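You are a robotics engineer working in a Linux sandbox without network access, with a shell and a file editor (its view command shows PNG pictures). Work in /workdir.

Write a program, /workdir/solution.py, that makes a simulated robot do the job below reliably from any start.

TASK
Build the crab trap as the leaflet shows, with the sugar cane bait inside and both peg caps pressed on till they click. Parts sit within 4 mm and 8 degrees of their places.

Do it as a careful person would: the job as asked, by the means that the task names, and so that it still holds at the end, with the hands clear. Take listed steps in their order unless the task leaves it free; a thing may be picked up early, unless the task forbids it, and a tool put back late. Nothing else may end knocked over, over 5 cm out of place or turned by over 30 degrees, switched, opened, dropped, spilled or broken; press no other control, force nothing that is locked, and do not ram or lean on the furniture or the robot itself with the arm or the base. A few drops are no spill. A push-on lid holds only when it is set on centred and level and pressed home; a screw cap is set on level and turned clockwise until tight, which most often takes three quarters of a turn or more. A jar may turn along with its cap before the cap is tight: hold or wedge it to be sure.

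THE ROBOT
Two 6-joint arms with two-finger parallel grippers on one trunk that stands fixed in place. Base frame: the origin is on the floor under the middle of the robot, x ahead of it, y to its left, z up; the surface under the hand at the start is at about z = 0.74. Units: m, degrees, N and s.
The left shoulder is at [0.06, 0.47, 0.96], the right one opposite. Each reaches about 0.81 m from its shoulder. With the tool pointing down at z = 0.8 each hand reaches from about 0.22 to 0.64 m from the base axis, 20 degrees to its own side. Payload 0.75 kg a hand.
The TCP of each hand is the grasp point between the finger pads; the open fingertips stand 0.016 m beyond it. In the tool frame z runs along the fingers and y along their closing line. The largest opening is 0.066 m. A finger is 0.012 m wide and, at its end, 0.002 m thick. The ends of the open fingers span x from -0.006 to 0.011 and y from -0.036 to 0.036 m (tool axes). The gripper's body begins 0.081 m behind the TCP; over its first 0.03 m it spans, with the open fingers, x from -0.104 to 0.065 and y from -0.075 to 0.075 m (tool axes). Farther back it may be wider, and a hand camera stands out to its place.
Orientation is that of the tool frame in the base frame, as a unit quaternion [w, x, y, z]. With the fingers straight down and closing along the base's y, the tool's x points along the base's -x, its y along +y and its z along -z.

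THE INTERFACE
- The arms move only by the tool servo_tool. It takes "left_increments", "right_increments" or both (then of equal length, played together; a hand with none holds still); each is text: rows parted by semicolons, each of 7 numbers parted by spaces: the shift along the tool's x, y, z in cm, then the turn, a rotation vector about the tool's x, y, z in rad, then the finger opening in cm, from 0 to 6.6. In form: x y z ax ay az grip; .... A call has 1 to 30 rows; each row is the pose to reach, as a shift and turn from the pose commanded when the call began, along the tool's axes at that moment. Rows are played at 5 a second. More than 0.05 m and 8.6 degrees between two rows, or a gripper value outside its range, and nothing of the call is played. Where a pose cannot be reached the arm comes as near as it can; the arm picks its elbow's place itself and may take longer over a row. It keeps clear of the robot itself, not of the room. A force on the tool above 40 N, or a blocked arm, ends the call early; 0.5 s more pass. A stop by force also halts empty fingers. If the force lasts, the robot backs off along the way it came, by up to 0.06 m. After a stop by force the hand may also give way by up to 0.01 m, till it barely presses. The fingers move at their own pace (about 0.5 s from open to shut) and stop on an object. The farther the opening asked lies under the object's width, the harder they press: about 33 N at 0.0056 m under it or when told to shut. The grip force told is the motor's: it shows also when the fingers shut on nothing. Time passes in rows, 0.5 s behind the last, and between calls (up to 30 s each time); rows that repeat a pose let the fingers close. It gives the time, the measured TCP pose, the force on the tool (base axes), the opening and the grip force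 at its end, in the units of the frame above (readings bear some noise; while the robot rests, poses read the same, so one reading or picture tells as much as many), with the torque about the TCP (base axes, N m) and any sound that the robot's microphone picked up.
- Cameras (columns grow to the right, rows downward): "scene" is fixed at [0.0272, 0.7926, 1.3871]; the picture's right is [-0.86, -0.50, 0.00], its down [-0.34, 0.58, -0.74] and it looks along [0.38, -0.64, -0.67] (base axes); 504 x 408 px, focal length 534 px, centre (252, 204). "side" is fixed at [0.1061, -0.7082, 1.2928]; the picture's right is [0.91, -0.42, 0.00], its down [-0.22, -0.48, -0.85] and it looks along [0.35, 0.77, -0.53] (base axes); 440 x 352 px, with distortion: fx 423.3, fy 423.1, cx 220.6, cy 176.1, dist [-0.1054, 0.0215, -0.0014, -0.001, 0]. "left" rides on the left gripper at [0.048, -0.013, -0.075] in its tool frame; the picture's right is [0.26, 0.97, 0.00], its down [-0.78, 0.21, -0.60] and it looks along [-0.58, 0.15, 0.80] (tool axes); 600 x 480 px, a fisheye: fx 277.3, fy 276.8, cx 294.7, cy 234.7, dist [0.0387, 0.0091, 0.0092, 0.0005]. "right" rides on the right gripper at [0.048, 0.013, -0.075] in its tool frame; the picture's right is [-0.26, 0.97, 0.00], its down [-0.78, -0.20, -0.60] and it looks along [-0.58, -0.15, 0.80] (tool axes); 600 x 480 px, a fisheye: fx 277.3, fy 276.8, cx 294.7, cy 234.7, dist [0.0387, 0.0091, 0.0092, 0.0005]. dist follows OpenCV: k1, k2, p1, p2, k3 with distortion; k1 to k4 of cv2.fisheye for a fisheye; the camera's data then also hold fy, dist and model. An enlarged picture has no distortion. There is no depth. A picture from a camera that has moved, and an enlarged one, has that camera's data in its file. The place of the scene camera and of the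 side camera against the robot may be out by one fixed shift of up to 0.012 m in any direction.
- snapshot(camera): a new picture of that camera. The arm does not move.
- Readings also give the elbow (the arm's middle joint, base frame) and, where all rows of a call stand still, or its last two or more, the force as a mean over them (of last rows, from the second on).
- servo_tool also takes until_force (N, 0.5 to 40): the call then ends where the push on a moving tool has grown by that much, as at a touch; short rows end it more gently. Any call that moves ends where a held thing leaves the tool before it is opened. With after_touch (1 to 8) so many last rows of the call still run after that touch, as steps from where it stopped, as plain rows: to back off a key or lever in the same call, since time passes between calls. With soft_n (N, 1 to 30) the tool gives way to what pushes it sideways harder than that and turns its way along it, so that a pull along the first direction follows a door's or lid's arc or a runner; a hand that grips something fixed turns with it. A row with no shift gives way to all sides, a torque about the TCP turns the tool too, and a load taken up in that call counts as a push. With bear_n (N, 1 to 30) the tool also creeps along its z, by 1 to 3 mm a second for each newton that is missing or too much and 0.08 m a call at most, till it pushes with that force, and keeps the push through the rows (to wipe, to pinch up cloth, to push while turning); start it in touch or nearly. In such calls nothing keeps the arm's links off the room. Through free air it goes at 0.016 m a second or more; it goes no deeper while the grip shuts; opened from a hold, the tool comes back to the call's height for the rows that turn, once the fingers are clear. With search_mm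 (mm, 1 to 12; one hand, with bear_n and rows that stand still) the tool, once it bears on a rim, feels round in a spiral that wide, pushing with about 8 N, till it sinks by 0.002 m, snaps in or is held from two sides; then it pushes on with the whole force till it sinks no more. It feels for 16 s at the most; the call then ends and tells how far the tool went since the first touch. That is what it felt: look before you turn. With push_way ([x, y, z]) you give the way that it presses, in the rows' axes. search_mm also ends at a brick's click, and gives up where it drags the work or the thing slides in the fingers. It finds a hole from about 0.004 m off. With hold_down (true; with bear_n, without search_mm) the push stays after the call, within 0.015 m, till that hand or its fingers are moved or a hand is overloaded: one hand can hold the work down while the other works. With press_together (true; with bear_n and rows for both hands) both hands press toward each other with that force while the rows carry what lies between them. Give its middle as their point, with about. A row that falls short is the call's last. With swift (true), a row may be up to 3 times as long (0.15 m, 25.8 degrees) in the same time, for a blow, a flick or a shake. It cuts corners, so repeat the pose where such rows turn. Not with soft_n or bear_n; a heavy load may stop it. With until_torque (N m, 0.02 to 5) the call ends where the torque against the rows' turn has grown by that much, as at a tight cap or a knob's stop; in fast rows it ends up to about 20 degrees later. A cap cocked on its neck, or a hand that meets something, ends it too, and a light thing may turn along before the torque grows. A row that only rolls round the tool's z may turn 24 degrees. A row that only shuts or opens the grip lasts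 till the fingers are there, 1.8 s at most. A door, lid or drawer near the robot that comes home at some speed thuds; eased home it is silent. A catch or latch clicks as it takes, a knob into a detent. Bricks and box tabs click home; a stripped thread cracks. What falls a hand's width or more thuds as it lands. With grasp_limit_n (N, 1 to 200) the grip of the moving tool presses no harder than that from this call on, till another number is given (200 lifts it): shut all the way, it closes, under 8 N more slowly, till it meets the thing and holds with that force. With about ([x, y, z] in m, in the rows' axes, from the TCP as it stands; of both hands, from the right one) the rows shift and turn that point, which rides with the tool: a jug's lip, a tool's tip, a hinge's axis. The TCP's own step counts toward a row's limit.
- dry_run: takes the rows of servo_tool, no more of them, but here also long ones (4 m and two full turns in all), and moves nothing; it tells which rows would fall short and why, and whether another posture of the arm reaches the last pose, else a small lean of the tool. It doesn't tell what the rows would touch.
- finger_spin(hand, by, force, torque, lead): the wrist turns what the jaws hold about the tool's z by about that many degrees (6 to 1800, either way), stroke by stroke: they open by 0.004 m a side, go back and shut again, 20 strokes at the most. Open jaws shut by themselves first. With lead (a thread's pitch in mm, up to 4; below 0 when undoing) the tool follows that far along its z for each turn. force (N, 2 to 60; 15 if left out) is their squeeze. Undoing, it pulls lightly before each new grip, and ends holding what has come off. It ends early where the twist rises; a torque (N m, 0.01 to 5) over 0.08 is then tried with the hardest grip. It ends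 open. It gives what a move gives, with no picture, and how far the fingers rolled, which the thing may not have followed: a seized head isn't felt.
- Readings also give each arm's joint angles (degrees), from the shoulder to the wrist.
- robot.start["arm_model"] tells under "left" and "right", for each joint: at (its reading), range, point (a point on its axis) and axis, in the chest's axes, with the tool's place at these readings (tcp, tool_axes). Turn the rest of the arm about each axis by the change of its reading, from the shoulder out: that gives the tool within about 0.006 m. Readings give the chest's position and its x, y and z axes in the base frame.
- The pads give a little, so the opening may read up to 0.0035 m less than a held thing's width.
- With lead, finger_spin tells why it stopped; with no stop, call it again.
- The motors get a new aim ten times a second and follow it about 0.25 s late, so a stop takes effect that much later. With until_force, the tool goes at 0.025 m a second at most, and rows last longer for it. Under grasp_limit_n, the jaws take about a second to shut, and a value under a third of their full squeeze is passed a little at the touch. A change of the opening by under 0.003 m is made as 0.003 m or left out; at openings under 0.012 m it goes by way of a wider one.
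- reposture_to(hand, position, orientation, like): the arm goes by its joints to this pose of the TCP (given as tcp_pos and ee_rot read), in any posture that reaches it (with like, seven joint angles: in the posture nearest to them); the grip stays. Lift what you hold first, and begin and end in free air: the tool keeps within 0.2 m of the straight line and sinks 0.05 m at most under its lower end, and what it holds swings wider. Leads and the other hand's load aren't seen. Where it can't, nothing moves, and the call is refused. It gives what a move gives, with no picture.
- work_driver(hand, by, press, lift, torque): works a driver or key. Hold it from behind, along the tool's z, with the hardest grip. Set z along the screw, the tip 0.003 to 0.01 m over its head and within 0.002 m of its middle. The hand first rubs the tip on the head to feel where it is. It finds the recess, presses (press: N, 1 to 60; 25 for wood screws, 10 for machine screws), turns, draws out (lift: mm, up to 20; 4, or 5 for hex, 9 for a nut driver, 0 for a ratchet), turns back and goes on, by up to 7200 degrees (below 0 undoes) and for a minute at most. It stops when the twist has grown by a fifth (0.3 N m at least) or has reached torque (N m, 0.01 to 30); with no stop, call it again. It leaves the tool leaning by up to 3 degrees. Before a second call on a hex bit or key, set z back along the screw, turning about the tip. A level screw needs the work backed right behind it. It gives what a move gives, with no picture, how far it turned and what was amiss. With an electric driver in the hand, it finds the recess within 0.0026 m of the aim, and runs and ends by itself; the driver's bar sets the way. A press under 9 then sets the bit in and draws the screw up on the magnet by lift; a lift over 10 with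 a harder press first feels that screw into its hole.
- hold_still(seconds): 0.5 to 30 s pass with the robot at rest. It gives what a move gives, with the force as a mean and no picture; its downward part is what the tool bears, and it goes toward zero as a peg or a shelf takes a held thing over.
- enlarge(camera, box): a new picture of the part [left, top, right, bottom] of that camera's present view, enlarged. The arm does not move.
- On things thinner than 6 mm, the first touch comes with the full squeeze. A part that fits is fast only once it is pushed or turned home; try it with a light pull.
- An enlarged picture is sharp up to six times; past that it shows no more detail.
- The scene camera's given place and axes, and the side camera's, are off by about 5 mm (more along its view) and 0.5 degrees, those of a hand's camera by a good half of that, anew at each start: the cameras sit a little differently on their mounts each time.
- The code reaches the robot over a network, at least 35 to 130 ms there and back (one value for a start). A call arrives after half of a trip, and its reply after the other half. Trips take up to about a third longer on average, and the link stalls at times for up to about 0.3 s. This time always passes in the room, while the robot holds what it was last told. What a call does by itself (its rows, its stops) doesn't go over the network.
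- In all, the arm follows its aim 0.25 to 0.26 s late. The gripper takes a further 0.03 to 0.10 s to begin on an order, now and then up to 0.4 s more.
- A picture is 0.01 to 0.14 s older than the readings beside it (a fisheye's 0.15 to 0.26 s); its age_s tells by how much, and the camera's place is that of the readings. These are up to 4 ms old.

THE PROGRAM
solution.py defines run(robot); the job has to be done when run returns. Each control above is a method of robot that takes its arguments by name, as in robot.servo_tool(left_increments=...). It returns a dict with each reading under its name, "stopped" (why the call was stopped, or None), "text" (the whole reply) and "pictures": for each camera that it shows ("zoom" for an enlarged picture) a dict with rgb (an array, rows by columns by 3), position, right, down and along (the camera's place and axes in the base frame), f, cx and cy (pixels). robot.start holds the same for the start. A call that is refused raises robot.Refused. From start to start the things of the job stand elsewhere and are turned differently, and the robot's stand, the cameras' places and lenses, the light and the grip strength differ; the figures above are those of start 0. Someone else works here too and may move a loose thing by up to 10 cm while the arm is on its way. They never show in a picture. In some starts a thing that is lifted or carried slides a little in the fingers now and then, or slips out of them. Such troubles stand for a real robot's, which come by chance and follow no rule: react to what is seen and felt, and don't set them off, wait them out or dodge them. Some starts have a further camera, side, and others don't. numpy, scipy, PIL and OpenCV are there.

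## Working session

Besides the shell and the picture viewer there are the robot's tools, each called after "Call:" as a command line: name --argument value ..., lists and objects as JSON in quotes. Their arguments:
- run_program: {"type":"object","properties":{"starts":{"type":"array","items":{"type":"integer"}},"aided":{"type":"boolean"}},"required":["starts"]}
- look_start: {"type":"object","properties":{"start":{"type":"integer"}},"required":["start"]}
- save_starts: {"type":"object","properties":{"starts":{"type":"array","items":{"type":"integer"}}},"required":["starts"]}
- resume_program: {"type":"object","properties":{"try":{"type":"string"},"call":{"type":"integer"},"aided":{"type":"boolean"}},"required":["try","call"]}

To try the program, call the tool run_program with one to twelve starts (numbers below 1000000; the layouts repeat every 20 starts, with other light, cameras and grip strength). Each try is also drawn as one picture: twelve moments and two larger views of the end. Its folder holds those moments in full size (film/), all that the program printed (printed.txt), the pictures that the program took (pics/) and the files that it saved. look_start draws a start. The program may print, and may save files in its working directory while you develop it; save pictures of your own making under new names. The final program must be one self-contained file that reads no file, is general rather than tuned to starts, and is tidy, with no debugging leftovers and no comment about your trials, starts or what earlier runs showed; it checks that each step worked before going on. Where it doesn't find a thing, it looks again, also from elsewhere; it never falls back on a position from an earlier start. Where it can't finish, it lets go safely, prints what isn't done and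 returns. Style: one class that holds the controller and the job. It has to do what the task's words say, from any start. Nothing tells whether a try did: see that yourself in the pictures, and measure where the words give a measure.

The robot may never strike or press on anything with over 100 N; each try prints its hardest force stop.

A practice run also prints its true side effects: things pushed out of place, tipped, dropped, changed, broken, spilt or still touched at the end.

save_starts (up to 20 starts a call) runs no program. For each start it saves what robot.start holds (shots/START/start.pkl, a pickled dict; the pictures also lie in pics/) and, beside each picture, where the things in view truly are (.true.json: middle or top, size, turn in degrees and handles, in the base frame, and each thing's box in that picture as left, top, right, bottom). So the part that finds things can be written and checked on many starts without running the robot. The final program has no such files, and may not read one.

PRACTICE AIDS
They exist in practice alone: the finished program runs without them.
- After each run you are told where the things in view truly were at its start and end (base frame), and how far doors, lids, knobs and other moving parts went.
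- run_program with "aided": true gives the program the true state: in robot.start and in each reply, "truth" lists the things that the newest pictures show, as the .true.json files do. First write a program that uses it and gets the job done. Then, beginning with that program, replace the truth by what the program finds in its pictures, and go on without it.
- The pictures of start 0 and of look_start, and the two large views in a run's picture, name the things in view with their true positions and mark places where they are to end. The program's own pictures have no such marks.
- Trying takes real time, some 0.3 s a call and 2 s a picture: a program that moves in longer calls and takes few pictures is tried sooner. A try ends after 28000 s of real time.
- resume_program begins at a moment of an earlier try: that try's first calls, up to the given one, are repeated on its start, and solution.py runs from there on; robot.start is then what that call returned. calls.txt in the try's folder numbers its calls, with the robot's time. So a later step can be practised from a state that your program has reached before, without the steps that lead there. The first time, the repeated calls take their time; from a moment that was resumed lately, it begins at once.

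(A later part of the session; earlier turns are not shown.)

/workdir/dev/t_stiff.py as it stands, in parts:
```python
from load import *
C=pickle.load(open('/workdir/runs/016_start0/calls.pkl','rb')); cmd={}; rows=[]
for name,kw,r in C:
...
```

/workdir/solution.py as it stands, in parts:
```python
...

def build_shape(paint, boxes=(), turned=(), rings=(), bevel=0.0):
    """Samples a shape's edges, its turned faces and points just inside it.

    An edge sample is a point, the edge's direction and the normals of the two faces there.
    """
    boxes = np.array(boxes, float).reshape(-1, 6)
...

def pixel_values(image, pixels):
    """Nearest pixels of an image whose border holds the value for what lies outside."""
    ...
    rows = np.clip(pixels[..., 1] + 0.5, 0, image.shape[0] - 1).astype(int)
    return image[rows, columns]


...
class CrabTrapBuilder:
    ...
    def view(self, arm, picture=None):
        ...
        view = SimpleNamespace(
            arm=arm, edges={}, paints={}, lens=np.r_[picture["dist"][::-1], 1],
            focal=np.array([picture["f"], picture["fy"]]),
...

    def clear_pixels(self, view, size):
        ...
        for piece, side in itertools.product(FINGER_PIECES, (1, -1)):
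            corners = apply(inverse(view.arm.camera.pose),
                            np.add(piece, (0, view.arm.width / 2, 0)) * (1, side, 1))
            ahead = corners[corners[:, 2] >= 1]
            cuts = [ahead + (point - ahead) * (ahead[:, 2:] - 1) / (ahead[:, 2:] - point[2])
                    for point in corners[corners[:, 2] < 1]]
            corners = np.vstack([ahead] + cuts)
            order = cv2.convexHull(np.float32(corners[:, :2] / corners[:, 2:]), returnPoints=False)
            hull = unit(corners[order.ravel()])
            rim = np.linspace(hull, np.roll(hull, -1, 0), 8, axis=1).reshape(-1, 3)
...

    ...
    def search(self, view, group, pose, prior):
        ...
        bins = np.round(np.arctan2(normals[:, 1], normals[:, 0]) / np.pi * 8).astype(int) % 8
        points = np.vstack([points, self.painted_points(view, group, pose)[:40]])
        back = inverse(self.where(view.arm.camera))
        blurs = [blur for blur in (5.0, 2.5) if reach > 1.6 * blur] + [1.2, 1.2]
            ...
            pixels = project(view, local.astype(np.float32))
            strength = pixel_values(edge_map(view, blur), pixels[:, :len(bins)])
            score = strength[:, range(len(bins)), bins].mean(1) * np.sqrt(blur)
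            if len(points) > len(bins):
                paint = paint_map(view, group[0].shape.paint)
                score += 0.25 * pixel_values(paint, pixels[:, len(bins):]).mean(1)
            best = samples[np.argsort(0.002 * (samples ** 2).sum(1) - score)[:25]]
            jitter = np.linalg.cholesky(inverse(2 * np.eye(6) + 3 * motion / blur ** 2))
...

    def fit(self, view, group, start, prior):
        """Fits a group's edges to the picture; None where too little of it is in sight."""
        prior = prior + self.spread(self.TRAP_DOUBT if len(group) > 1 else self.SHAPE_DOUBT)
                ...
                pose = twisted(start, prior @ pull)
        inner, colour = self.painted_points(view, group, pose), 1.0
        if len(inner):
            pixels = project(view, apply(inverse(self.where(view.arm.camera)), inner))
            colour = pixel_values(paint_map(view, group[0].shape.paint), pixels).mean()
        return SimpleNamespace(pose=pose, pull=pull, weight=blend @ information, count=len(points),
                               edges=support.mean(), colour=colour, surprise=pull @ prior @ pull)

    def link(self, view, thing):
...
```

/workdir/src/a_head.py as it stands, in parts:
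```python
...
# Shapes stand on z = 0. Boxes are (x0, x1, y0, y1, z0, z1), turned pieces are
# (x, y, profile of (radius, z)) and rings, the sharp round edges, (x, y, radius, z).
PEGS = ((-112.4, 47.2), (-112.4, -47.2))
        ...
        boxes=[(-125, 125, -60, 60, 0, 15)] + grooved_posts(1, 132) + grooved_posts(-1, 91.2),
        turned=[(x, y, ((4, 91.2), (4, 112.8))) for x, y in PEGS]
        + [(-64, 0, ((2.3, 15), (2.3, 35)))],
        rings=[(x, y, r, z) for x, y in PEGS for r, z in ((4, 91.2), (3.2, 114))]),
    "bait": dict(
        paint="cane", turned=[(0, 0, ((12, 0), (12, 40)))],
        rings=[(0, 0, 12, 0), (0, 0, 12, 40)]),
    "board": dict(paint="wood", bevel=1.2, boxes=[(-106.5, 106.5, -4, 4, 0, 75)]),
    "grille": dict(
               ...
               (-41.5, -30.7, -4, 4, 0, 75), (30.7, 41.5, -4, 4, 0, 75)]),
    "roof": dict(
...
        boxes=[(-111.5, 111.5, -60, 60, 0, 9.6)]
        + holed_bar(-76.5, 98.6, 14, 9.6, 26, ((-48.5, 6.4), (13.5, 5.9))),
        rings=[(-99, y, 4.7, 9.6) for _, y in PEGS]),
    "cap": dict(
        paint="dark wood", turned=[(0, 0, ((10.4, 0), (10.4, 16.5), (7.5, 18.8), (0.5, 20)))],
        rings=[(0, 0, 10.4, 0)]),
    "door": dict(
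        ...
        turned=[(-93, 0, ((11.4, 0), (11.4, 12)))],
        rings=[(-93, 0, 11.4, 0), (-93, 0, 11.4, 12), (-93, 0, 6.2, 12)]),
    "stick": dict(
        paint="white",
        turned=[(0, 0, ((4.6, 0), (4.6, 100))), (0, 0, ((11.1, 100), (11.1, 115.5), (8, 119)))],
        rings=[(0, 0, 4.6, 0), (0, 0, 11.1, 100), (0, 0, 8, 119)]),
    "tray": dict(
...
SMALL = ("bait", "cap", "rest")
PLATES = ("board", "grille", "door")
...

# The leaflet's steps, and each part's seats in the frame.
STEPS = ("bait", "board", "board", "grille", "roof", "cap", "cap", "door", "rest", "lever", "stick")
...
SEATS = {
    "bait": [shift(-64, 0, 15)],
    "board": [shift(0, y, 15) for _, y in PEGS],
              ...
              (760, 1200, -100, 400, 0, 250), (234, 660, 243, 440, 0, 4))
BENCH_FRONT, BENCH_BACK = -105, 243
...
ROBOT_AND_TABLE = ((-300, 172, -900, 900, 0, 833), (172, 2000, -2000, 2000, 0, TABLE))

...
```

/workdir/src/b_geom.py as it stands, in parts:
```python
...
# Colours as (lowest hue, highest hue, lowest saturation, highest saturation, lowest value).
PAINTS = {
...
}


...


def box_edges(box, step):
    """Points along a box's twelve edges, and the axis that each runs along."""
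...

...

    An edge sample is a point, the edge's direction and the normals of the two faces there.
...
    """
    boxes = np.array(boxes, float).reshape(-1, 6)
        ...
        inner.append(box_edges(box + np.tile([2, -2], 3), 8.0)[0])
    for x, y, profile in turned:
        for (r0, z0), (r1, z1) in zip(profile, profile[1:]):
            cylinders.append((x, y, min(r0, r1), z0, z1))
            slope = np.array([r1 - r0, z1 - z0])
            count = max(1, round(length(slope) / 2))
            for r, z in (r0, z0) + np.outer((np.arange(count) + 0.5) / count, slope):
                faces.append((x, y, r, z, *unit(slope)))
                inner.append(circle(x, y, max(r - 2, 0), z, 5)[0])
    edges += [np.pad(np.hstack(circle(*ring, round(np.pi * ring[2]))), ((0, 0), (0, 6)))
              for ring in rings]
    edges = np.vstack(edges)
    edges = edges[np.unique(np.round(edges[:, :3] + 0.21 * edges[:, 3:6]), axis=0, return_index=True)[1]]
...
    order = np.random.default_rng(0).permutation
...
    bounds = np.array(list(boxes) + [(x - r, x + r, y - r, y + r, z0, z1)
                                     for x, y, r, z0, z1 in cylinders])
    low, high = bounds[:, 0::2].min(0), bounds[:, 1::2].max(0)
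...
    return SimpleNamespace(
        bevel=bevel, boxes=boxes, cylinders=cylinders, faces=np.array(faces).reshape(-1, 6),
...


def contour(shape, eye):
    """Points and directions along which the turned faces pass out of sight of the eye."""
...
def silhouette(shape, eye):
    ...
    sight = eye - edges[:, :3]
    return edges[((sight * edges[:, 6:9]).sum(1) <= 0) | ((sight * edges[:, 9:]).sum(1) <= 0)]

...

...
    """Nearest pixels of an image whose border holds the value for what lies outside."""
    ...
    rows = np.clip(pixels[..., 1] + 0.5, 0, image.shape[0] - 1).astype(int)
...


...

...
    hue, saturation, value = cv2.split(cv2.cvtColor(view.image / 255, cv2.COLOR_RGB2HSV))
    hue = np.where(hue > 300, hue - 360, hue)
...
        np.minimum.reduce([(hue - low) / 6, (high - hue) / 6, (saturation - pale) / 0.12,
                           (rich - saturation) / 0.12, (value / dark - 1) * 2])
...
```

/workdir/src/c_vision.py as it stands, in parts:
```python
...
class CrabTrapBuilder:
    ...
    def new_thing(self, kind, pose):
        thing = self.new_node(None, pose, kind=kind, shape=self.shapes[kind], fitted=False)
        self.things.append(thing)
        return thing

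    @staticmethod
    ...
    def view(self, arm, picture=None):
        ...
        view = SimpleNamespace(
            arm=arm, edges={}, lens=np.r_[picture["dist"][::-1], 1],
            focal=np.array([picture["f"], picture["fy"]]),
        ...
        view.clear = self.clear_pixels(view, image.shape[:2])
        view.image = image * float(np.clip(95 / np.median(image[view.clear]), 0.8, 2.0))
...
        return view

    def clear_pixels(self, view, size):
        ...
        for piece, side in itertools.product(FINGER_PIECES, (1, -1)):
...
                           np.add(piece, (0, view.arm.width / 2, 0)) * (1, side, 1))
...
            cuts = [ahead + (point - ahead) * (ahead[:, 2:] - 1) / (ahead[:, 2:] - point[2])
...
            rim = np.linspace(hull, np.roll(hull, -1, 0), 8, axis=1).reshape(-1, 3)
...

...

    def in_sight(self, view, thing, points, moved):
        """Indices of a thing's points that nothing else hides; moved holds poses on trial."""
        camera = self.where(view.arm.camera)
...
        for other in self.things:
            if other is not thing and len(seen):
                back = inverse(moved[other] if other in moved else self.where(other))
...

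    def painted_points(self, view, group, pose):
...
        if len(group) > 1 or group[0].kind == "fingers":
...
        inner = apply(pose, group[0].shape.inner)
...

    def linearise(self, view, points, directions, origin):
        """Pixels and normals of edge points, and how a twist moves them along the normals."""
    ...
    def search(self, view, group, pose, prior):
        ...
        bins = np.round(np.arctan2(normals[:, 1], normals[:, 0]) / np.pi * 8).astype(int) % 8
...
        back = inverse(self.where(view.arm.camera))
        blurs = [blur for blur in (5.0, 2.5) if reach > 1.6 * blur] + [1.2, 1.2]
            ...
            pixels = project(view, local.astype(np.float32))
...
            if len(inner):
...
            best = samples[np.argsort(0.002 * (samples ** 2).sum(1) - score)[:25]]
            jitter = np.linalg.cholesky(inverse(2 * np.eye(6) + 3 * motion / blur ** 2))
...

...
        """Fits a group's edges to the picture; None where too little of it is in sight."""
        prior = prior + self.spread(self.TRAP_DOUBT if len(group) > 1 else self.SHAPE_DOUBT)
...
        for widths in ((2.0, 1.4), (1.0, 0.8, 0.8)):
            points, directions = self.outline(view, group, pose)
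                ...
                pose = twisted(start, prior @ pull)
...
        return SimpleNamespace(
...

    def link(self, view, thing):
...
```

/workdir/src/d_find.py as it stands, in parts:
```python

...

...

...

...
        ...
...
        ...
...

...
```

```bash
cd /workdir && python3 - <<'E'
p='src/a_head.py'; s=open(p).read()
s=s.replace('''    "roof": dict(
        paint="wood",''','''    "roof": dict(
        paint="wood", trim="pale wood",''')
s=s.replace('''PLATES = ("board", "grille", "door")
''','''PLATES = ("board", "grille", "door")
RACK_SLOTS = (-62, 0, 62)
''')
s=s.replace('''SEATS = {
    "bait"''','''KIT = ("tray", "rack", "frame", "roof", "door", "board", "board", "grille", "lever", "stick",
       "rest", "bait", "cap", "cap")
SEATS = {
    "bait"''')
open(p,'w').write(s)

p='src/b_geom.py'; s=open(p).read()
a=s.index('PAINTS = {'); b=s.index('def box_edges')
s=s[:a]+'''PAINTS = {
    "dark wood": (6, 32, 0.45, 1.1, 0.05), "wood": (12, 34, 0.4, 1.1, 0.1),
    "pale wood": (29, 56, 0.2, 0.95, 0.12), "red": (-12, 18, 0.32, 1.1, 0.15),
    "cane": (45, 82, 0.22, 1.1, 0.12), "green": (90, 165, 0.36, 1.1, 0.08),
    "blue": (185, 235, 0.42, 1.1, 0.08), "white": (-180, 360, -1, 0.22, 0.45),
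}


'''+s[b:]
s=s.replace('''def build_shape(paint, boxes=(), turned=(), rings=(), bevel=0.0):
    """Samples a shape's edges, its turned faces and points just inside it.

    An edge sample is a point, the edge's direction and the normals of the two faces there.
    """''','''def build_shape(paint, trim=None, boxes=(), turned=(), rings=(), bevel=0.0):
    """Samples a shape's edges, its turned faces and points just inside and outside it.

    An edge sample is a point, the edge's direction and the normals of the two faces there.
    The paint is that of the first piece, the trim that of the others where it differs.
    """''')
a=s.index('    order = np.random.default_rng(0).permutation'); b=s.index('def contour(')
s=s[:a]+'''    coats = [list(PAINTS).index(trim if trim and i else paint) for i in range(len(inner))]
    inner = np.vstack([np.c_[points, np.full(len(points), coat)]
                       for points, coat in zip(inner, coats)])
    order = np.random.default_rng(0).permutation
    inner = order(inner)[:70]
    bounds = np.array(list(boxes) + [(x - r, x + r, y - r, y + r, z0, z1)
                                     for x, y, r, z0, z1 in cylinders])
    low, high = bounds[:, 0::2].min(0), bounds[:, 1::2].max(0)
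    balls = np.vstack([box_edges(box, 30.0)[0] for box in bounds] + list(map(corners, bounds)))
    return SimpleNamespace(
        bevel=bevel, boxes=boxes, cylinders=cylinders, faces=np.array(faces).reshape(-1, 6),
        edges=order(edges), inner=inner[:, :3], coats=inner[:, 3].astype(int), paint=coats[0],
        outer=order(box_edges(np.c_[low - 5, high + 5].ravel(), 10.0)[0])[:32],
        bounds=bounds, middle=(low + high) / 2, size=high - low,
        balls=np.pad(balls, ((0, 0), (0, 1))))


'''+s[b:]
s=s.replace('''def box_edges(box, step):''','''def corners(box):
    return np.array(list(itertools.product(*np.reshape(box, (3, 2)))), float)


def box_edges(box, step):''')
s=s.replace('''def pixel_values(image, pixels):''','''def pixel_values(image, pixels, *layers):''').replace("    return image[rows, columns]\n","    return image[(rows, columns, *layers)]\n")
a=s.index('def paint_map(')
s=s[:a]+'''def paint_map(view):
    """How well each pixel has each of the colours, from 0 to 1."""
    hue, saturation, value = cv2.split(cv2.cvtColor(view.image / 255, cv2.COLOR_RGB2HSV))
    hue = np.where(hue > 300, hue - 360, hue)
    margins = np.dstack([
        np.minimum.reduce([(hue - low) / 6, (high - hue) / 6, (saturation - pale) / 0.12,
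                           (rich - saturation) / 0.12, (value / dark - 1) * 2])
        for low, high, pale, rich, dark in PAINTS.values()])
    return np.where(view.clear[..., None], np.clip(margins + 0.5, 0, 1), 0.3)


'''
open(p,'w').write(s)

p='src/c_vision.py'; s=open(p).read()
s=s.replace("arm=arm, edges={}, paints={}, lens","arm=arm, edges={}, lens")
s=s.replace("0.8, 2.0))\n        return view","0.8, 2.0))\n        view.paints = paint_map(view)\n        return view")
s=s.replace('''            corners = apply(inverse(view.arm.camera.pose),
                            np.add(piece, (0, view.arm.width / 2, 0)) * (1, side, 1))
            ahead = corners[corners[:, 2] >= 1]
            cuts = [ahead + (point - ahead) * (ahead[:, 2:] - 1) / (ahead[:, 2:] - point[2])
                    for point in corners[corners[:, 2] < 1]]
            corners = np.vstack([ahead] + cuts)
            order = cv2.convexHull(np.float32(corners[:, :2] / corners[:, 2:]), returnPoints=False)
            hull = unit(corners[order.ravel()])''','''            points = apply(inverse(view.arm.camera.pose),
                           np.add(piece, (0, view.arm.width / 2, 0)) * (1, side, 1))
            ahead = points[points[:, 2] >= 1]
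            cuts = [ahead + (point - ahead) * (ahead[:, 2:] - 1) / (ahead[:, 2:] - point[2])
                    for point in points[points[:, 2] < 1]]
            points = np.vstack([ahead] + cuts)
            order = cv2.convexHull(np.float32(points[:, :2] / points[:, 2:]), returnPoints=False)
            hull = unit(points[order.ravel()])''')
a=s.index('    def painted_points('); b=s.index('    def linearise(')
s=s[:a]+'''    def painted_points(self, view, group, pose):
        """Points of a thing at which its colours should show, and these colours."""
        if len(group) > 1 or group[0].kind == "fingers":
            return np.zeros((0, 3)), np.zeros(0, int)
        inner = apply(pose, group[0].shape.inner)
        seen = self.in_sight(view, group[0], inner, {})
        return inner[seen], group[0].shape.coats[seen]

'''+s[b:]
s=s.replace('''        points = np.vstack([points, self.painted_points(view, group, pose)[:40]])
''','''        inner, coats = (values[:40] for values in self.painted_points(view, group, pose))
        points = np.vstack([points, inner])
''')
s=s.replace('''            strength = pixel_values(edge_map(view, blur), pixels[:, :len(bins)])
            score = strength[:, range(len(bins)), bins].mean(1) * np.sqrt(blur)
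            if len(points) > len(bins):
                paint = paint_map(view, group[0].shape.paint)
                score += 0.25 * pixel_values(paint, pixels[:, len(bins):]).mean(1)
''','''            score = pixel_values(edge_map(view, blur), pixels[:, :len(bins)], bins).mean(1)
            score = score * np.sqrt(blur)
            if len(inner):
                score += 0.25 * pixel_values(view.paints, pixels[:, len(bins):], coats).mean(1)
''')
s=s.replace('''    def fit(self, view, group, start, prior):
        """Fits a group's edges to the picture; None where too little of it is in sight."""''','''    def fit(self, view, group, start, prior, guess=None):
        """Fits a group's edges to the picture; None where too little of it is in sight."""''')
s=s.replace("        pose = self.search(view, group, start, prior)\n","        pose = self.search(view, group, start, prior) if guess is None else guess\n")
s=s.replace('''        inner, colour = self.painted_points(view, group, pose), 1.0
        if len(inner):
            pixels = project(view, apply(inverse(self.where(view.arm.camera)), inner))
            colour = pixel_values(paint_map(view, group[0].shape.paint), pixels).mean()
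        return SimpleNamespace(pose=pose, pull=pull, weight=blend @ information, count=len(points),
                               edges=support.mean(), colour=colour, surprise=pull @ prior @ pull)
''','''        inner, coats = self.painted_points(view, group, pose)
        colours = pixel_values(view.paints, self.pixels(view, inner), coats)
        return SimpleNamespace(
            pose=pose, pull=pull, weight=blend @ information, surprise=pull @ prior @ pull,
            count=len(points), edges=support.mean(), shown=len(inner),
            colour=colours.mean() if len(inner) else 1.0)
''')
s=s.replace('''    def in_sight(self, view, thing, points, moved):
        """Indices of a thing's points that nothing else hides; moved holds poses on trial."""
        camera = self.where(view.arm.camera)
        pixels = project(view, apply(inverse(camera), points))
        seen = np.flatnonzero(pixel_values(view.clear, pixels))
''','''    def pixels(self, view, points):
        return project(view, apply(inverse(self.where(view.arm.camera)), points))

    def in_sight(self, view, thing, points, moved):
        """Indices of a thing's points that nothing else hides; moved holds poses on trial."""
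        camera = self.where(view.arm.camera)
        seen = np.flatnonzero(pixel_values(view.clear, self.pixels(view, points)))
''')
s=s.replace('''        thing = self.new_node(None, pose, kind=kind, shape=self.shapes[kind], fitted=False)
        self.things.append(thing)
        return thing
''','''        thing = self.new_node(None, pose, kind=kind, shape=self.shapes[kind], fitted=False)
        self.things.append(thing)
        return thing
''')
open(p,'w').write(s)

open('src/d_find.py','w').write('''
    # ---- Finding ----

    def heights(self, things):
        """A map of the bench in the tray's axes: how high these things stand on it."""
        tray, heights = self.all("tray")[0].pose, np.zeros(MAP_CELLS, np.float32)
        boxes = [apply(inverse(tray) @ pose, corners(box))
                 for pose, boxes in self.solids(things) + [(tray, NEIGHBOURS)] for box in boxes]
        for points in sorted(boxes, key=lambda points: points[:, 2].max()):
            cells = np.round((points[:, :2] - MAP_CORNER) / MAP_CELL).astype(np.int32)
            cv2.fillConvexPoly(heights, cv2.convexHull(cells), float(points[:, 2].max()))
        rows = MAP_CORNER[1] + MAP_CELL * np.arange(MAP_CELLS[0])
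        heights[(rows < BENCH_FRONT - 25) | (rows > BENCH_BACK)] = heights[:, [0, -1]] = 999
        return heights

    def on_map(self, values, points):
        """A map's values under these points."""
        local = apply(inverse(self.all("tray")[0].pose), points)
        return pixel_values(values, (local[..., :2] - MAP_CORNER) / MAP_CELL)

    def stances(self, kind):
        """The ways that a thing can stand or lie, about its middle on the ground."""
        shape = self.shapes[kind]
        spins = {"tray": range(-120, -59, 5), "rack": range(-120, -59, 5),
                 "rest": range(0, 180, 15)}.get(kind, (0,) if kind in ROUND else range(0, 360, 5))
        found = [turn("z", spin) for spin in spins]
        if kind in SMALL:
            lying = shift(z=shape.size[0] / 2) @ turn("y", 90) @ shift(*-shape.middle)
            found += [turn("z", spin) @ lying for spin in range(0, 360, 15)]
        return np.array(found)

    def places(self, view, kind, others):
        """Poses in which a thing of this kind could be, where the picture shows its colour."""
        shape, holders = self.shapes[kind], self.all("rack" if kind in PLATES else "tray")
        if not holders and kind != "tray":
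            return np.zeros((0, 4, 4))
        if kind in PLATES:
            poses = [shift(x, y) for x in range(-80, 81, 4) for y in RACK_SLOTS]
            poses = level(holders[0].pose, TABLE) @ np.array(poses)
        elif kind == "stick":
            poses = level(holders[0].pose, TABLE)[None]
        else:
            step = 4.0 if kind in SMALL + ("lever",) else 8.0
            spots = np.mgrid[180:700:step, -600:700:step, TABLE:TABLE + 1].reshape(3, -1).T
            spots = spots[pixel_values(view.paints, self.pixels(view, spots + (0, 0, 12)),
                                       shape.paint if kind != "roof" else 2) > 0.5]
            if holders:
                spots = spots[self.on_map(self.heights(others), spots) < 19]
            stances = self.stances(kind)
            poses = np.tile(stances, (len(spots), 1, 1))
            poses[:, :3, 3] += np.repeat(spots, len(stances), axis=0)
        return self.grounded(kind, poses, others) if holders else poses

    def grounded(self, kind, poses, others):
        """The poses on the bench, raised onto what lies under them; none on top of a part."""
        shape = self.shapes[kind]
        reach = np.maximum(shape.size / 2 - 7, 0) * (kind != "stick")
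        foot = shape.middle + np.linspace((-1, 0, 0), (1, 0, 0), 25) * reach
        under = self.on_map(self.heights(others), apply(poses, foot)).max(1)
        poses = poses.copy()
        poses[:, 2, 3] += under
        return poses[under < (19 if kind == "lever" else 11)]

    def likely_places(self, view, kind, others):
        """The few of those poses whose colours match best, no two of them alike."""
        shape, poses = self.shapes[kind], self.places(view, kind, others)
        local = (inverse(self.where(view.arm.camera)) @ poses).astype(np.float32)
        for count, keep in ((12, 4000), (70, 400)):
            inside, outside = (project(view, apply(local, points[:count]))
                               for points in (shape.inner, shape.outer))
            score = (pixel_values(view.paints, inside, shape.coats[:count]).mean(1)
                     - 0.5 * pixel_values(view.paints, outside, shape.paint).mean(1))
            best = np.argsort(-score)[:min(keep, (score > 0.2).sum())]
            poses, local = poses[best], local[best]
        marks = apply(poses, corners(np.c_[-shape.size, shape.size] / 2) + shape.middle)
        found = []
        while len(poses) and len(found) < 10:
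            found.append(poses[0])
            other = length(marks - marks[0]).max(1) > 10 + 0.06 * length(shape.size)
            poses, marks = poses[other], marks[other]
        return found

    def spot(self, view, thing):
        """The best fit of a thing anywhere in the picture, or None."""
        others = [other for other in self.things if other is not thing and not other.parent]
        fits = []
        for pose in self.likely_places(view, thing.kind, others):
            link = self.sensitivity(view.arm.camera, pose[:3, 3])
            prior = link @ self.covariance @ link.T + self.spread((3, 3, 0, 0, 0, 4))
            fit = self.fit(view, [thing], pose, prior)
            self.note("spot", view, thing, pose, fit)
            if fit and fit.shown > 0.5 * len(thing.shape.inner):
                fit.start, fit.merit = pose, fit.edges + 0.3 * fit.colour
                fits.append(fit)
        best = max(fits, key=lambda fit: fit.merit, default=None)
        return best if best and best.edges > 0.6 and best.colour > 0.5 else None

    def adopt(self, view, thing, fit):
        """Forgets where a thing was and takes it to be where it was spotted."""
        spin = np.degrees(difference(fit.pose, fit.start)[5])
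        pose = shift(*fit.pose[:2, 3], fit.start[2, 3]) @ turn("z", spin)
        pose[:3, :3] = pose[:3, :3] @ fit.start[:3, :3]
        self.attach(thing, None, pose, (50, 50, 0.05, 0.02, 0.02, 15))
        link = self.link(view, thing)
        self.learn(link, self.fit(view, [thing], pose, link @ self.covariance @ link.T, fit.pose))

    def missing(self):
        """The kinds of the things that are yet to be found."""
        return [kind for i, kind in enumerate(KIT) if KIT[:i].count(kind) >= len(self.all(kind))]

    def discover(self, view):
        """Seeks in a picture all that is missing."""
        for kind in self.missing():
            fit = self.spot(view, Node(kind=kind, shape=self.shapes[kind]))
            if fit:
                self.adopt(view, self.new_thing(kind, fit.pose), fit)

''')
p='src/a_head.py'; s=open(p).read()
s=s.replace("BENCH_FRONT, BENCH_BACK = -105, 243\n","BENCH_FRONT, BENCH_BACK = -105, 243\nMAP_CORNER, MAP_CELL, MAP_CELLS = (-500.0, -200.0), 2.0, (250, 700)\n"); open(p,'w').write(s)
E
cat > dev/t_find.py <<'E'
from survey import *
ORDER=[4,3,0,5,1,6,2]
def truth_err(t,b,L,d):
    c=apply(b.where(t),t.shape.middle); best=None
    for k,T,u in L:
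        if k!=t.kind: continue
        tc=np.array(u['centre'])*1000 if u else apply(T,t.shape.middle); e=c-tc-d
        per={'rest':180,'rack':180}.get(k,180 if k in PLATES else 360)
        yaw=0 if k in ROUND else (heading(t.pose)-heading(T)+per/2)%per-per/2
        lying=(u is not None and u['tilt']>45); 
        if best is None or length(e)<best[0]: best=(length(e),e,yaw,lying!=(t.pose[2,2]<.7))
    return best
for s in map(int,sys.argv[1:]):
    b,views,_=shots('018_start%d'%s); L=layout(s); V=[]
    for v in views: V.append((v,dict(b.reply)))
    log=[]; t0=time.time(); out=[]
    def note(tag,*a):
        if tag=='spot' and a[3]: log.append((a[1].kind,a[3].edges,a[3].colour,a[3].shown))
    b.note=note
    for n,i in enumerate(ORDER):
        v,r=V[i]; b.read(r); b.study(v); known=list(b.things); log.clear(); b.discover(v)
        for t in b.things:
            if t not in known:
                c=sorted([x for x in log if x[0]==t.kind],key=lambda x:-x[1]-.3*x[2])[0]; out.append('%s%d %.2f'%(t.kind[:4],n,c[1]))
        if not b.missing() and n>=2: break
    print(s,'%.0fs'%(time.time()-t0),n+1,'views;',' '.join(out),'MISSING',b.missing())
    if b.things:
        d=truth_err(b.things[0],b,L,0)[1]*(1,1,0); print('    shift',d,[(t.kind,e[1].round(),round(e[2]),e[3]) for t in b.things for e in [truth_err(t,b,L,d)] if e[0]>8 or abs(e[2])>6 or e[3]])
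E
(python3 dev/t_find.py 40 41 42 43 44 > /tmp/a.txt 2>&1 &  python3 dev/t_find.py 45 46 47 48 49 > /tmp/b.txt 2>&1; wait); cat /tmp/a.txt /tmp/b.txt
```

```text
40 10s 7 views; tray0 0.72 fram0 0.66 roof0 0.70 leve0 0.76 rest0 0.73 bait0 0.73 cap0 0.82 cap0 0.82 stic1 0.62 MISSING ['rack', 'door', 'board', 'board', 'grille']
    shift [ 0.73 -2.19 -0.  ] [('frame', array([-2., -2.,  0.]), 180, np.False_), ('cap', array([-2., -1.,  0.]), 0, np.True_), ('cap', array([-1., -0.,  0.]), 0, np.True_)]
41 9s 6 views; tray0 0.69 fram0 0.67 roof0 0.68 leve0 0.74 rest0 0.71 bait0 0.76 cap0 0.77 cap1 0.73 rack4 0.63 door4 0.80 boar4 0.81 boar4 0.81 gril4 0.75 stic5 0.65 MISSING []
    shift [2.88 1.68 0.  ] [('bait', array([11., -9.,  0.]), 0, np.False_), ('cap', array([1., 1., 0.]), 0, np.True_), ('cap', array([-3., -2.,  0.]), 0, np.True_)]
42 12s 7 views; tray0 0.65 roof0 0.70 leve0 0.68 stic0 0.61 rest0 0.75 bait0 0.74 cap0 0.82 cap0 0.82 fram3 0.70 MISSING ['rack', 'door', 'board', 'board', 'grille']
    shift [ 3.47  1.04 -0.  ] [('cap', array([-1.,  0.,  0.]), 0, np.True_)]
43 9s 7 views; tray0 0.74 fram0 0.69 roof0 0.76 leve0 0.72 rest0 0.81 bait0 0.66 cap0 0.80 cap0 0.80 stic1 0.64 rack2 0.63 gril2 0.61 boar6 0.68 MISSING ['door', 'board']
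    shift [ 2.23 -4.9  -0.  ] [('cap', array([-1., -3.,  0.]), 0, np.True_), ('cap', array([ -6., -10.,  11.]), 0, np.True_), ('rack', array([-86.,  -2.,  -0.]), 0, np.False_), ('grille', array([-151., -112.,    1.]), 1, np.False_), ('board', array([-10., -13.,   1.]), -1, np.False_)]
Traceback (most recent call last):
  File "/workdir/dev/t_find.py", line 21, in <module>
    v,r=V[i]; b.read(r); b.study(v); known=list(b.things); log.clear(); b.discover(v)
                                                                        ~~~~~~~~~~^^^
  File "/tmp/core.py", line 986, in discover
    self.adopt(view, self.new_thing(kind, fit.pose), fit)
    ~~~~~~~~~~^^^^^^^^^^^^^^^^^^^^^^^^^^^^^^^^^^^^^^^^^^^
  File "/tmp/core.py", line 975, in adopt
    self.learn(link, self.fit(view, [thing], pose, link @ self.covariance @ link.T, fit.pose))
    ~~~~~~~~~~^^^^^^^^^^^^^^^^^^^^^^^^^^^^^^^^^^^^^^^^^^^^^^^^^^^^^^^^^^^^^^^^^^^^^^^^^^^^^^^^
  File "/tmp/core.py", line 653, in learn
    change = gain @ fit.pull
                    ^^^^^^^^
AttributeError: 'NoneType' object has no attribute 'pull'
45 11s 7 views; tray0 0.70 roof0 0.71 leve0 0.74 rest0 0.71 cap0 0.75 cap0 0.75 fram1 0.73 bait1 0.76 stic5 0.62 MISSING ['rack', 'door', 'board', 'board', 'grille']
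    shift [ 4.63 -3.03 -0.  ] [('cap', array([1., 2., 0.]), 0, np.True_), ('cap', array([-0., -1.,  0.]), 0, np.True_)]
46 9s 7 views; tray0 0.67 fram0 0.67 roof0 0.71 leve0 0.70 rest0 0.73 bait0 0.73 cap0 0.78 cap0 0.78 stic1 0.64 MISSING ['rack', 'door', 'board', 'board', 'grille']
    shift [ 0.47  2.   -0.  ] [('cap', array([-2., -2.,  0.]), 0, np.True_)]
47 10s 7 views; tray0 0.73 fram0 0.76 roof0 0.70 leve0 0.78 cap0 0.71 rest1 0.68 bait1 0.72 cap1 0.71 stic5 0.63 MISSING ['rack', 'door', 'board', 'board', 'grille']
    shift [ 1.57  1.94 -0.  ] [('cap', array([247., -55.,  10.]), 0, np.True_), ('bait', array([ 233., -456.,    0.]), 0, np.False_), ('cap', array([-2., -2.,  0.]), 0, np.True_)]
48 14s 7 views; tray0 0.69 roof0 0.69 leve0 0.70 rest0 0.68 bait0 0.74 cap0 0.74 cap0 0.74 stic1 0.65 fram4 0.68 MISSING ['rack', 'door', 'board', 'board', 'grille']
    shift [12.5 -2.1 -0. ] [('cap', array([-2.,  0.,  0.]), 0, np.True_), ('cap', array([237., -71.,  10.]), 0, np.True_)]
49 12s 7 views; tray1 0.64 fram1 0.69 roof1 0.75 leve1 0.67 stic1 0.63 rest1 0.75 cap1 0.66 cap3 0.61 MISSING ['rack', 'door', 'board', 'board', 'grille', 'bait']
    shift [ 7.73  0.26 -0.  ] [('cap', array([1., 1., 0.]), 0, np.True_), ('cap', array([ 255., -199.,   10.]), 0, np.True_)]
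```

```bash
cd /workdir && cat > dev/t_crop.py <<'E'
from survey import *
kind=sys.argv[1]; ims=[]
for s in (40,41,42,43,45,47):
    b,views,_=shots('018_start%d'%s)
    for k,T,t in layout(s):
        if not(t and t['tilt']>45): b.doubt(b.new_thing(k,T),(1,1,.05,.02,.02,.7))
    for i,v in enumerate(views):
        b.study(v); t=b.all(kind)[0]
        if i in (3,4):
            c=b.pixels(v,apply(b.where(t),t.shape.middle)); z=4; keep=b.things; 
            im=cv2.resize(np.clip(v.image*1.1,0,255).astype(np.uint8)[...,::-1],None,fx=z,fy=z,interpolation=cv2.INTER_CUBIC)
            for u in b.pixels(v,b.outline(v,[t],b.where(t))[0]): cv2.circle(im,tuple(((u+.5)*z-.5).round().astype(int)),1,(0,0,255),-1)
            ims.append(cv2.getRectSubPix(im,(250,300),tuple(map(float,c*z))))
cv2.imwrite('pics/m.png',np.vstack([np.hstack(ims[0::2]),np.hstack(ims[1::2])]))
E
python3 dev/t_crop.py stick
```

```text
(no output)
```

View /workdir/pics/m.png

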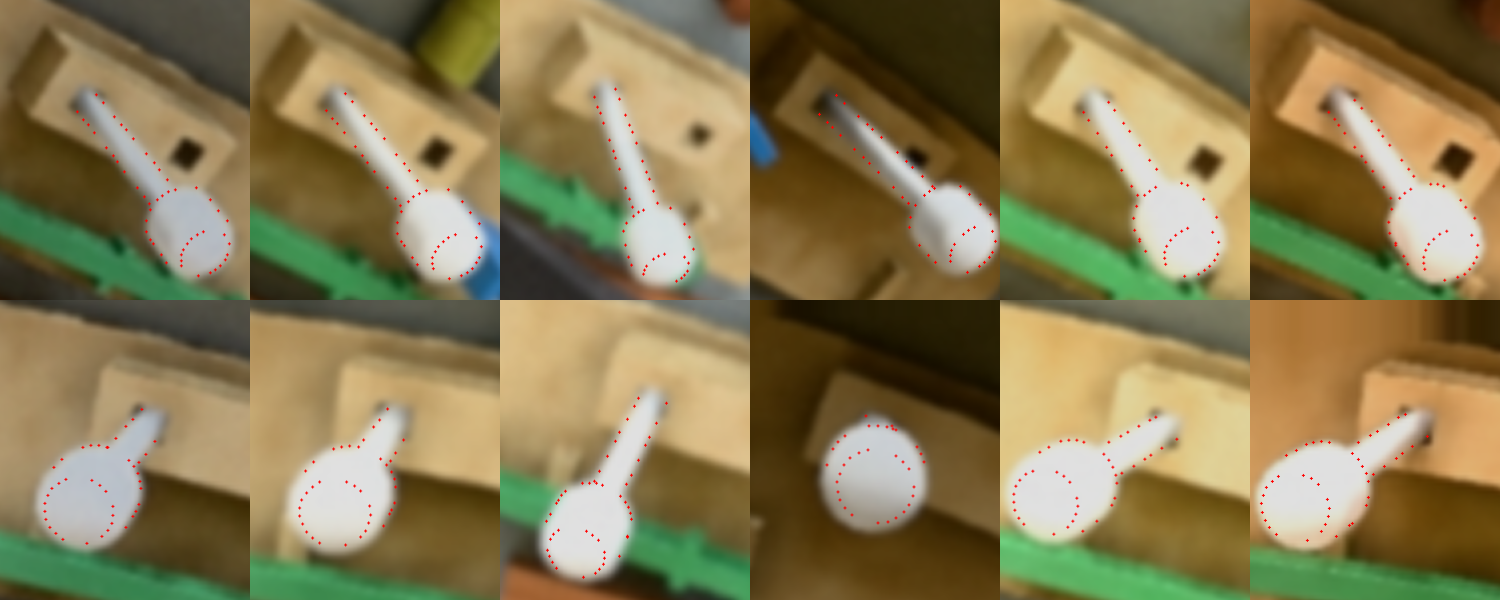

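```bash
cd /workdir && python3 - <<'E'
p='src/b_geom.py'; s=open(p).read()
s=s.replace('''    for x, y, profile in turned:
        for (r0, z0), (r1, z1) in zip(profile, profile[1:]):''','''    for x, y, profile in turned:
        normals = [(0, -1), *unit(np.diff(profile, axis=0))[:, ::-1] * (1, -1), (0, 1)]
        for (r, z), below, above in zip(profile, normals, normals[1:]):
            ring, along = circle(x, y, r, z, max(1, round(np.pi * r)))
            outward = np.cross(along, (0, 0, 1))
            edges.append(np.hstack([ring, along] + [outward * radial + (0, 0, upward)
                                                    for radial, upward in (below, above)]))
        for (r0, z0), (r1, z1) in zip(profile, profile[1:]):''')
s=s.replace('''    return edges[((sight * edges[:, 6:9]).sum(1) <= 0) | ((sight * edges[:, 9:]).sum(1) <= 0)]''','''    return edges[(sight * edges[:, 6:9]).sum(1) * (sight * edges[:, 9:]).sum(1) <= 0]''')
s=s.replace("rings=(), bevel","holes=(), bevel").replace('''    edges += [np.pad(np.hstack(circle(*ring, round(np.pi * ring[2]))), ((0, 0), (0, 6)))
              for ring in rings]''','''    edges += [np.pad(np.hstack(circle(*hole, round(np.pi * hole[2]))), ((0, 0), (0, 6)))
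              for hole in holes]''')
open(p,'w').write(s)
p='src/a_head.py'; s=open(p).read()
s=s.replace("and rings, the sharp round edges, (x, y, radius, z)","and the rims of round holes (x, y, radius, z)")
s=s.replace('''        turned=[(x, y, ((4, 91.2), (4, 112.8))) for x, y in PEGS]
        + [(-64, 0, ((2.3, 15), (2.3, 35)))],
        rings=[(x, y, r, z) for x, y in PEGS for r, z in ((4, 91.2), (3.2, 114))]),''','''        turned=[(x, y, ((4, 91.2), (4, 112.8), (3.2, 114))) for x, y in PEGS]
        + [(-64, 0, ((2.3, 15), (2.3, 35)))]),''')
s=s.replace('''dict(
        paint="cane", turned=[(0, 0, ((12, 0), (12, 40)))],
        rings=[(0, 0, 12, 0), (0, 0, 12, 40)]),''','''dict(paint="cane", turned=[(0, 0, ((12, 0), (12, 40)))]),''')
s=s.replace("rings=[(-99, y","holes=[(-99, y")
s=s.replace('''(0.5, 20)))],
        rings=[(0, 0, 10.4, 0)]),''','''(0.5, 20)))]),''')
s=s.replace("rings=[(-93, 0, 11.4, 0), (-93, 0, 11.4, 12), (-93, 0, 6.2, 12)]),","holes=[(-93, 0, 6.2, 12)]),")
s=s.replace('''(8, 119)))],
        rings=[(0, 0, 4.6, 0), (0, 0, 11.1, 100), (0, 0, 8, 119)]),''','''(8, 119)))]),''')
open(p,'w').write(s)
E
cat > dev/t_near.py <<'E'
from replay import *
ims=[]
for kind,runs in (('bait',('016_start0','017_start27')),('cap',('016_start0','017_start27')),('stick',('016_start0',))):
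  row=[]
  for run in runs:
    for b,v,d in looks(run):
        for t in b.all(kind):
            c=apply(t.pose,t.shape.middle+(0,0,40*(kind=='stick'))); dist=length(c-d['cam'][:3,3])
            if dist<(175 if kind!='stick' else 200) and len(row)<6 and pixel_values(v.clear,b.pixels(v,c)):
                f=b.fit(v,[t],t.pose,b.spread((1.5,1.5,.5,.3,.3,.3)))
                if f is None or f.count<25 or f.shown<.8*len(t.shape.inner): continue
                z=dist/45; im=cv2.resize(np.clip(v.image*1.3,0,255).astype(np.uint8)[...,::-1],None,fx=z,fy=z,interpolation=cv2.INTER_CUBIC)
                for u in b.pixels(v,b.outline(v,[t],f.pose)[0]): cv2.circle(im,tuple(((u+.5)*z-.5).round().astype(int)),1,(255,255,0),-1)
                im=cv2.getRectSubPix(im,(280,300),tuple(map(float,b.pixels(v,c)*z))); cv2.putText(im,'%.2f %d'%(f.edges,f.count),(5,20),0,.6,(0,255,255),2); row.append(im)
  ims.append(np.hstack(row+[np.zeros((300,280,3),np.uint8)]*(6-len(row))))
cv2.imwrite('pics/m.png',np.vstack(ims))
E
ls runs/016_start0/*.pkl; python3 dev/t_near.py
```

```text
runs/016_start0/calls.pkl
runs/016_start0/looks.pkl
```

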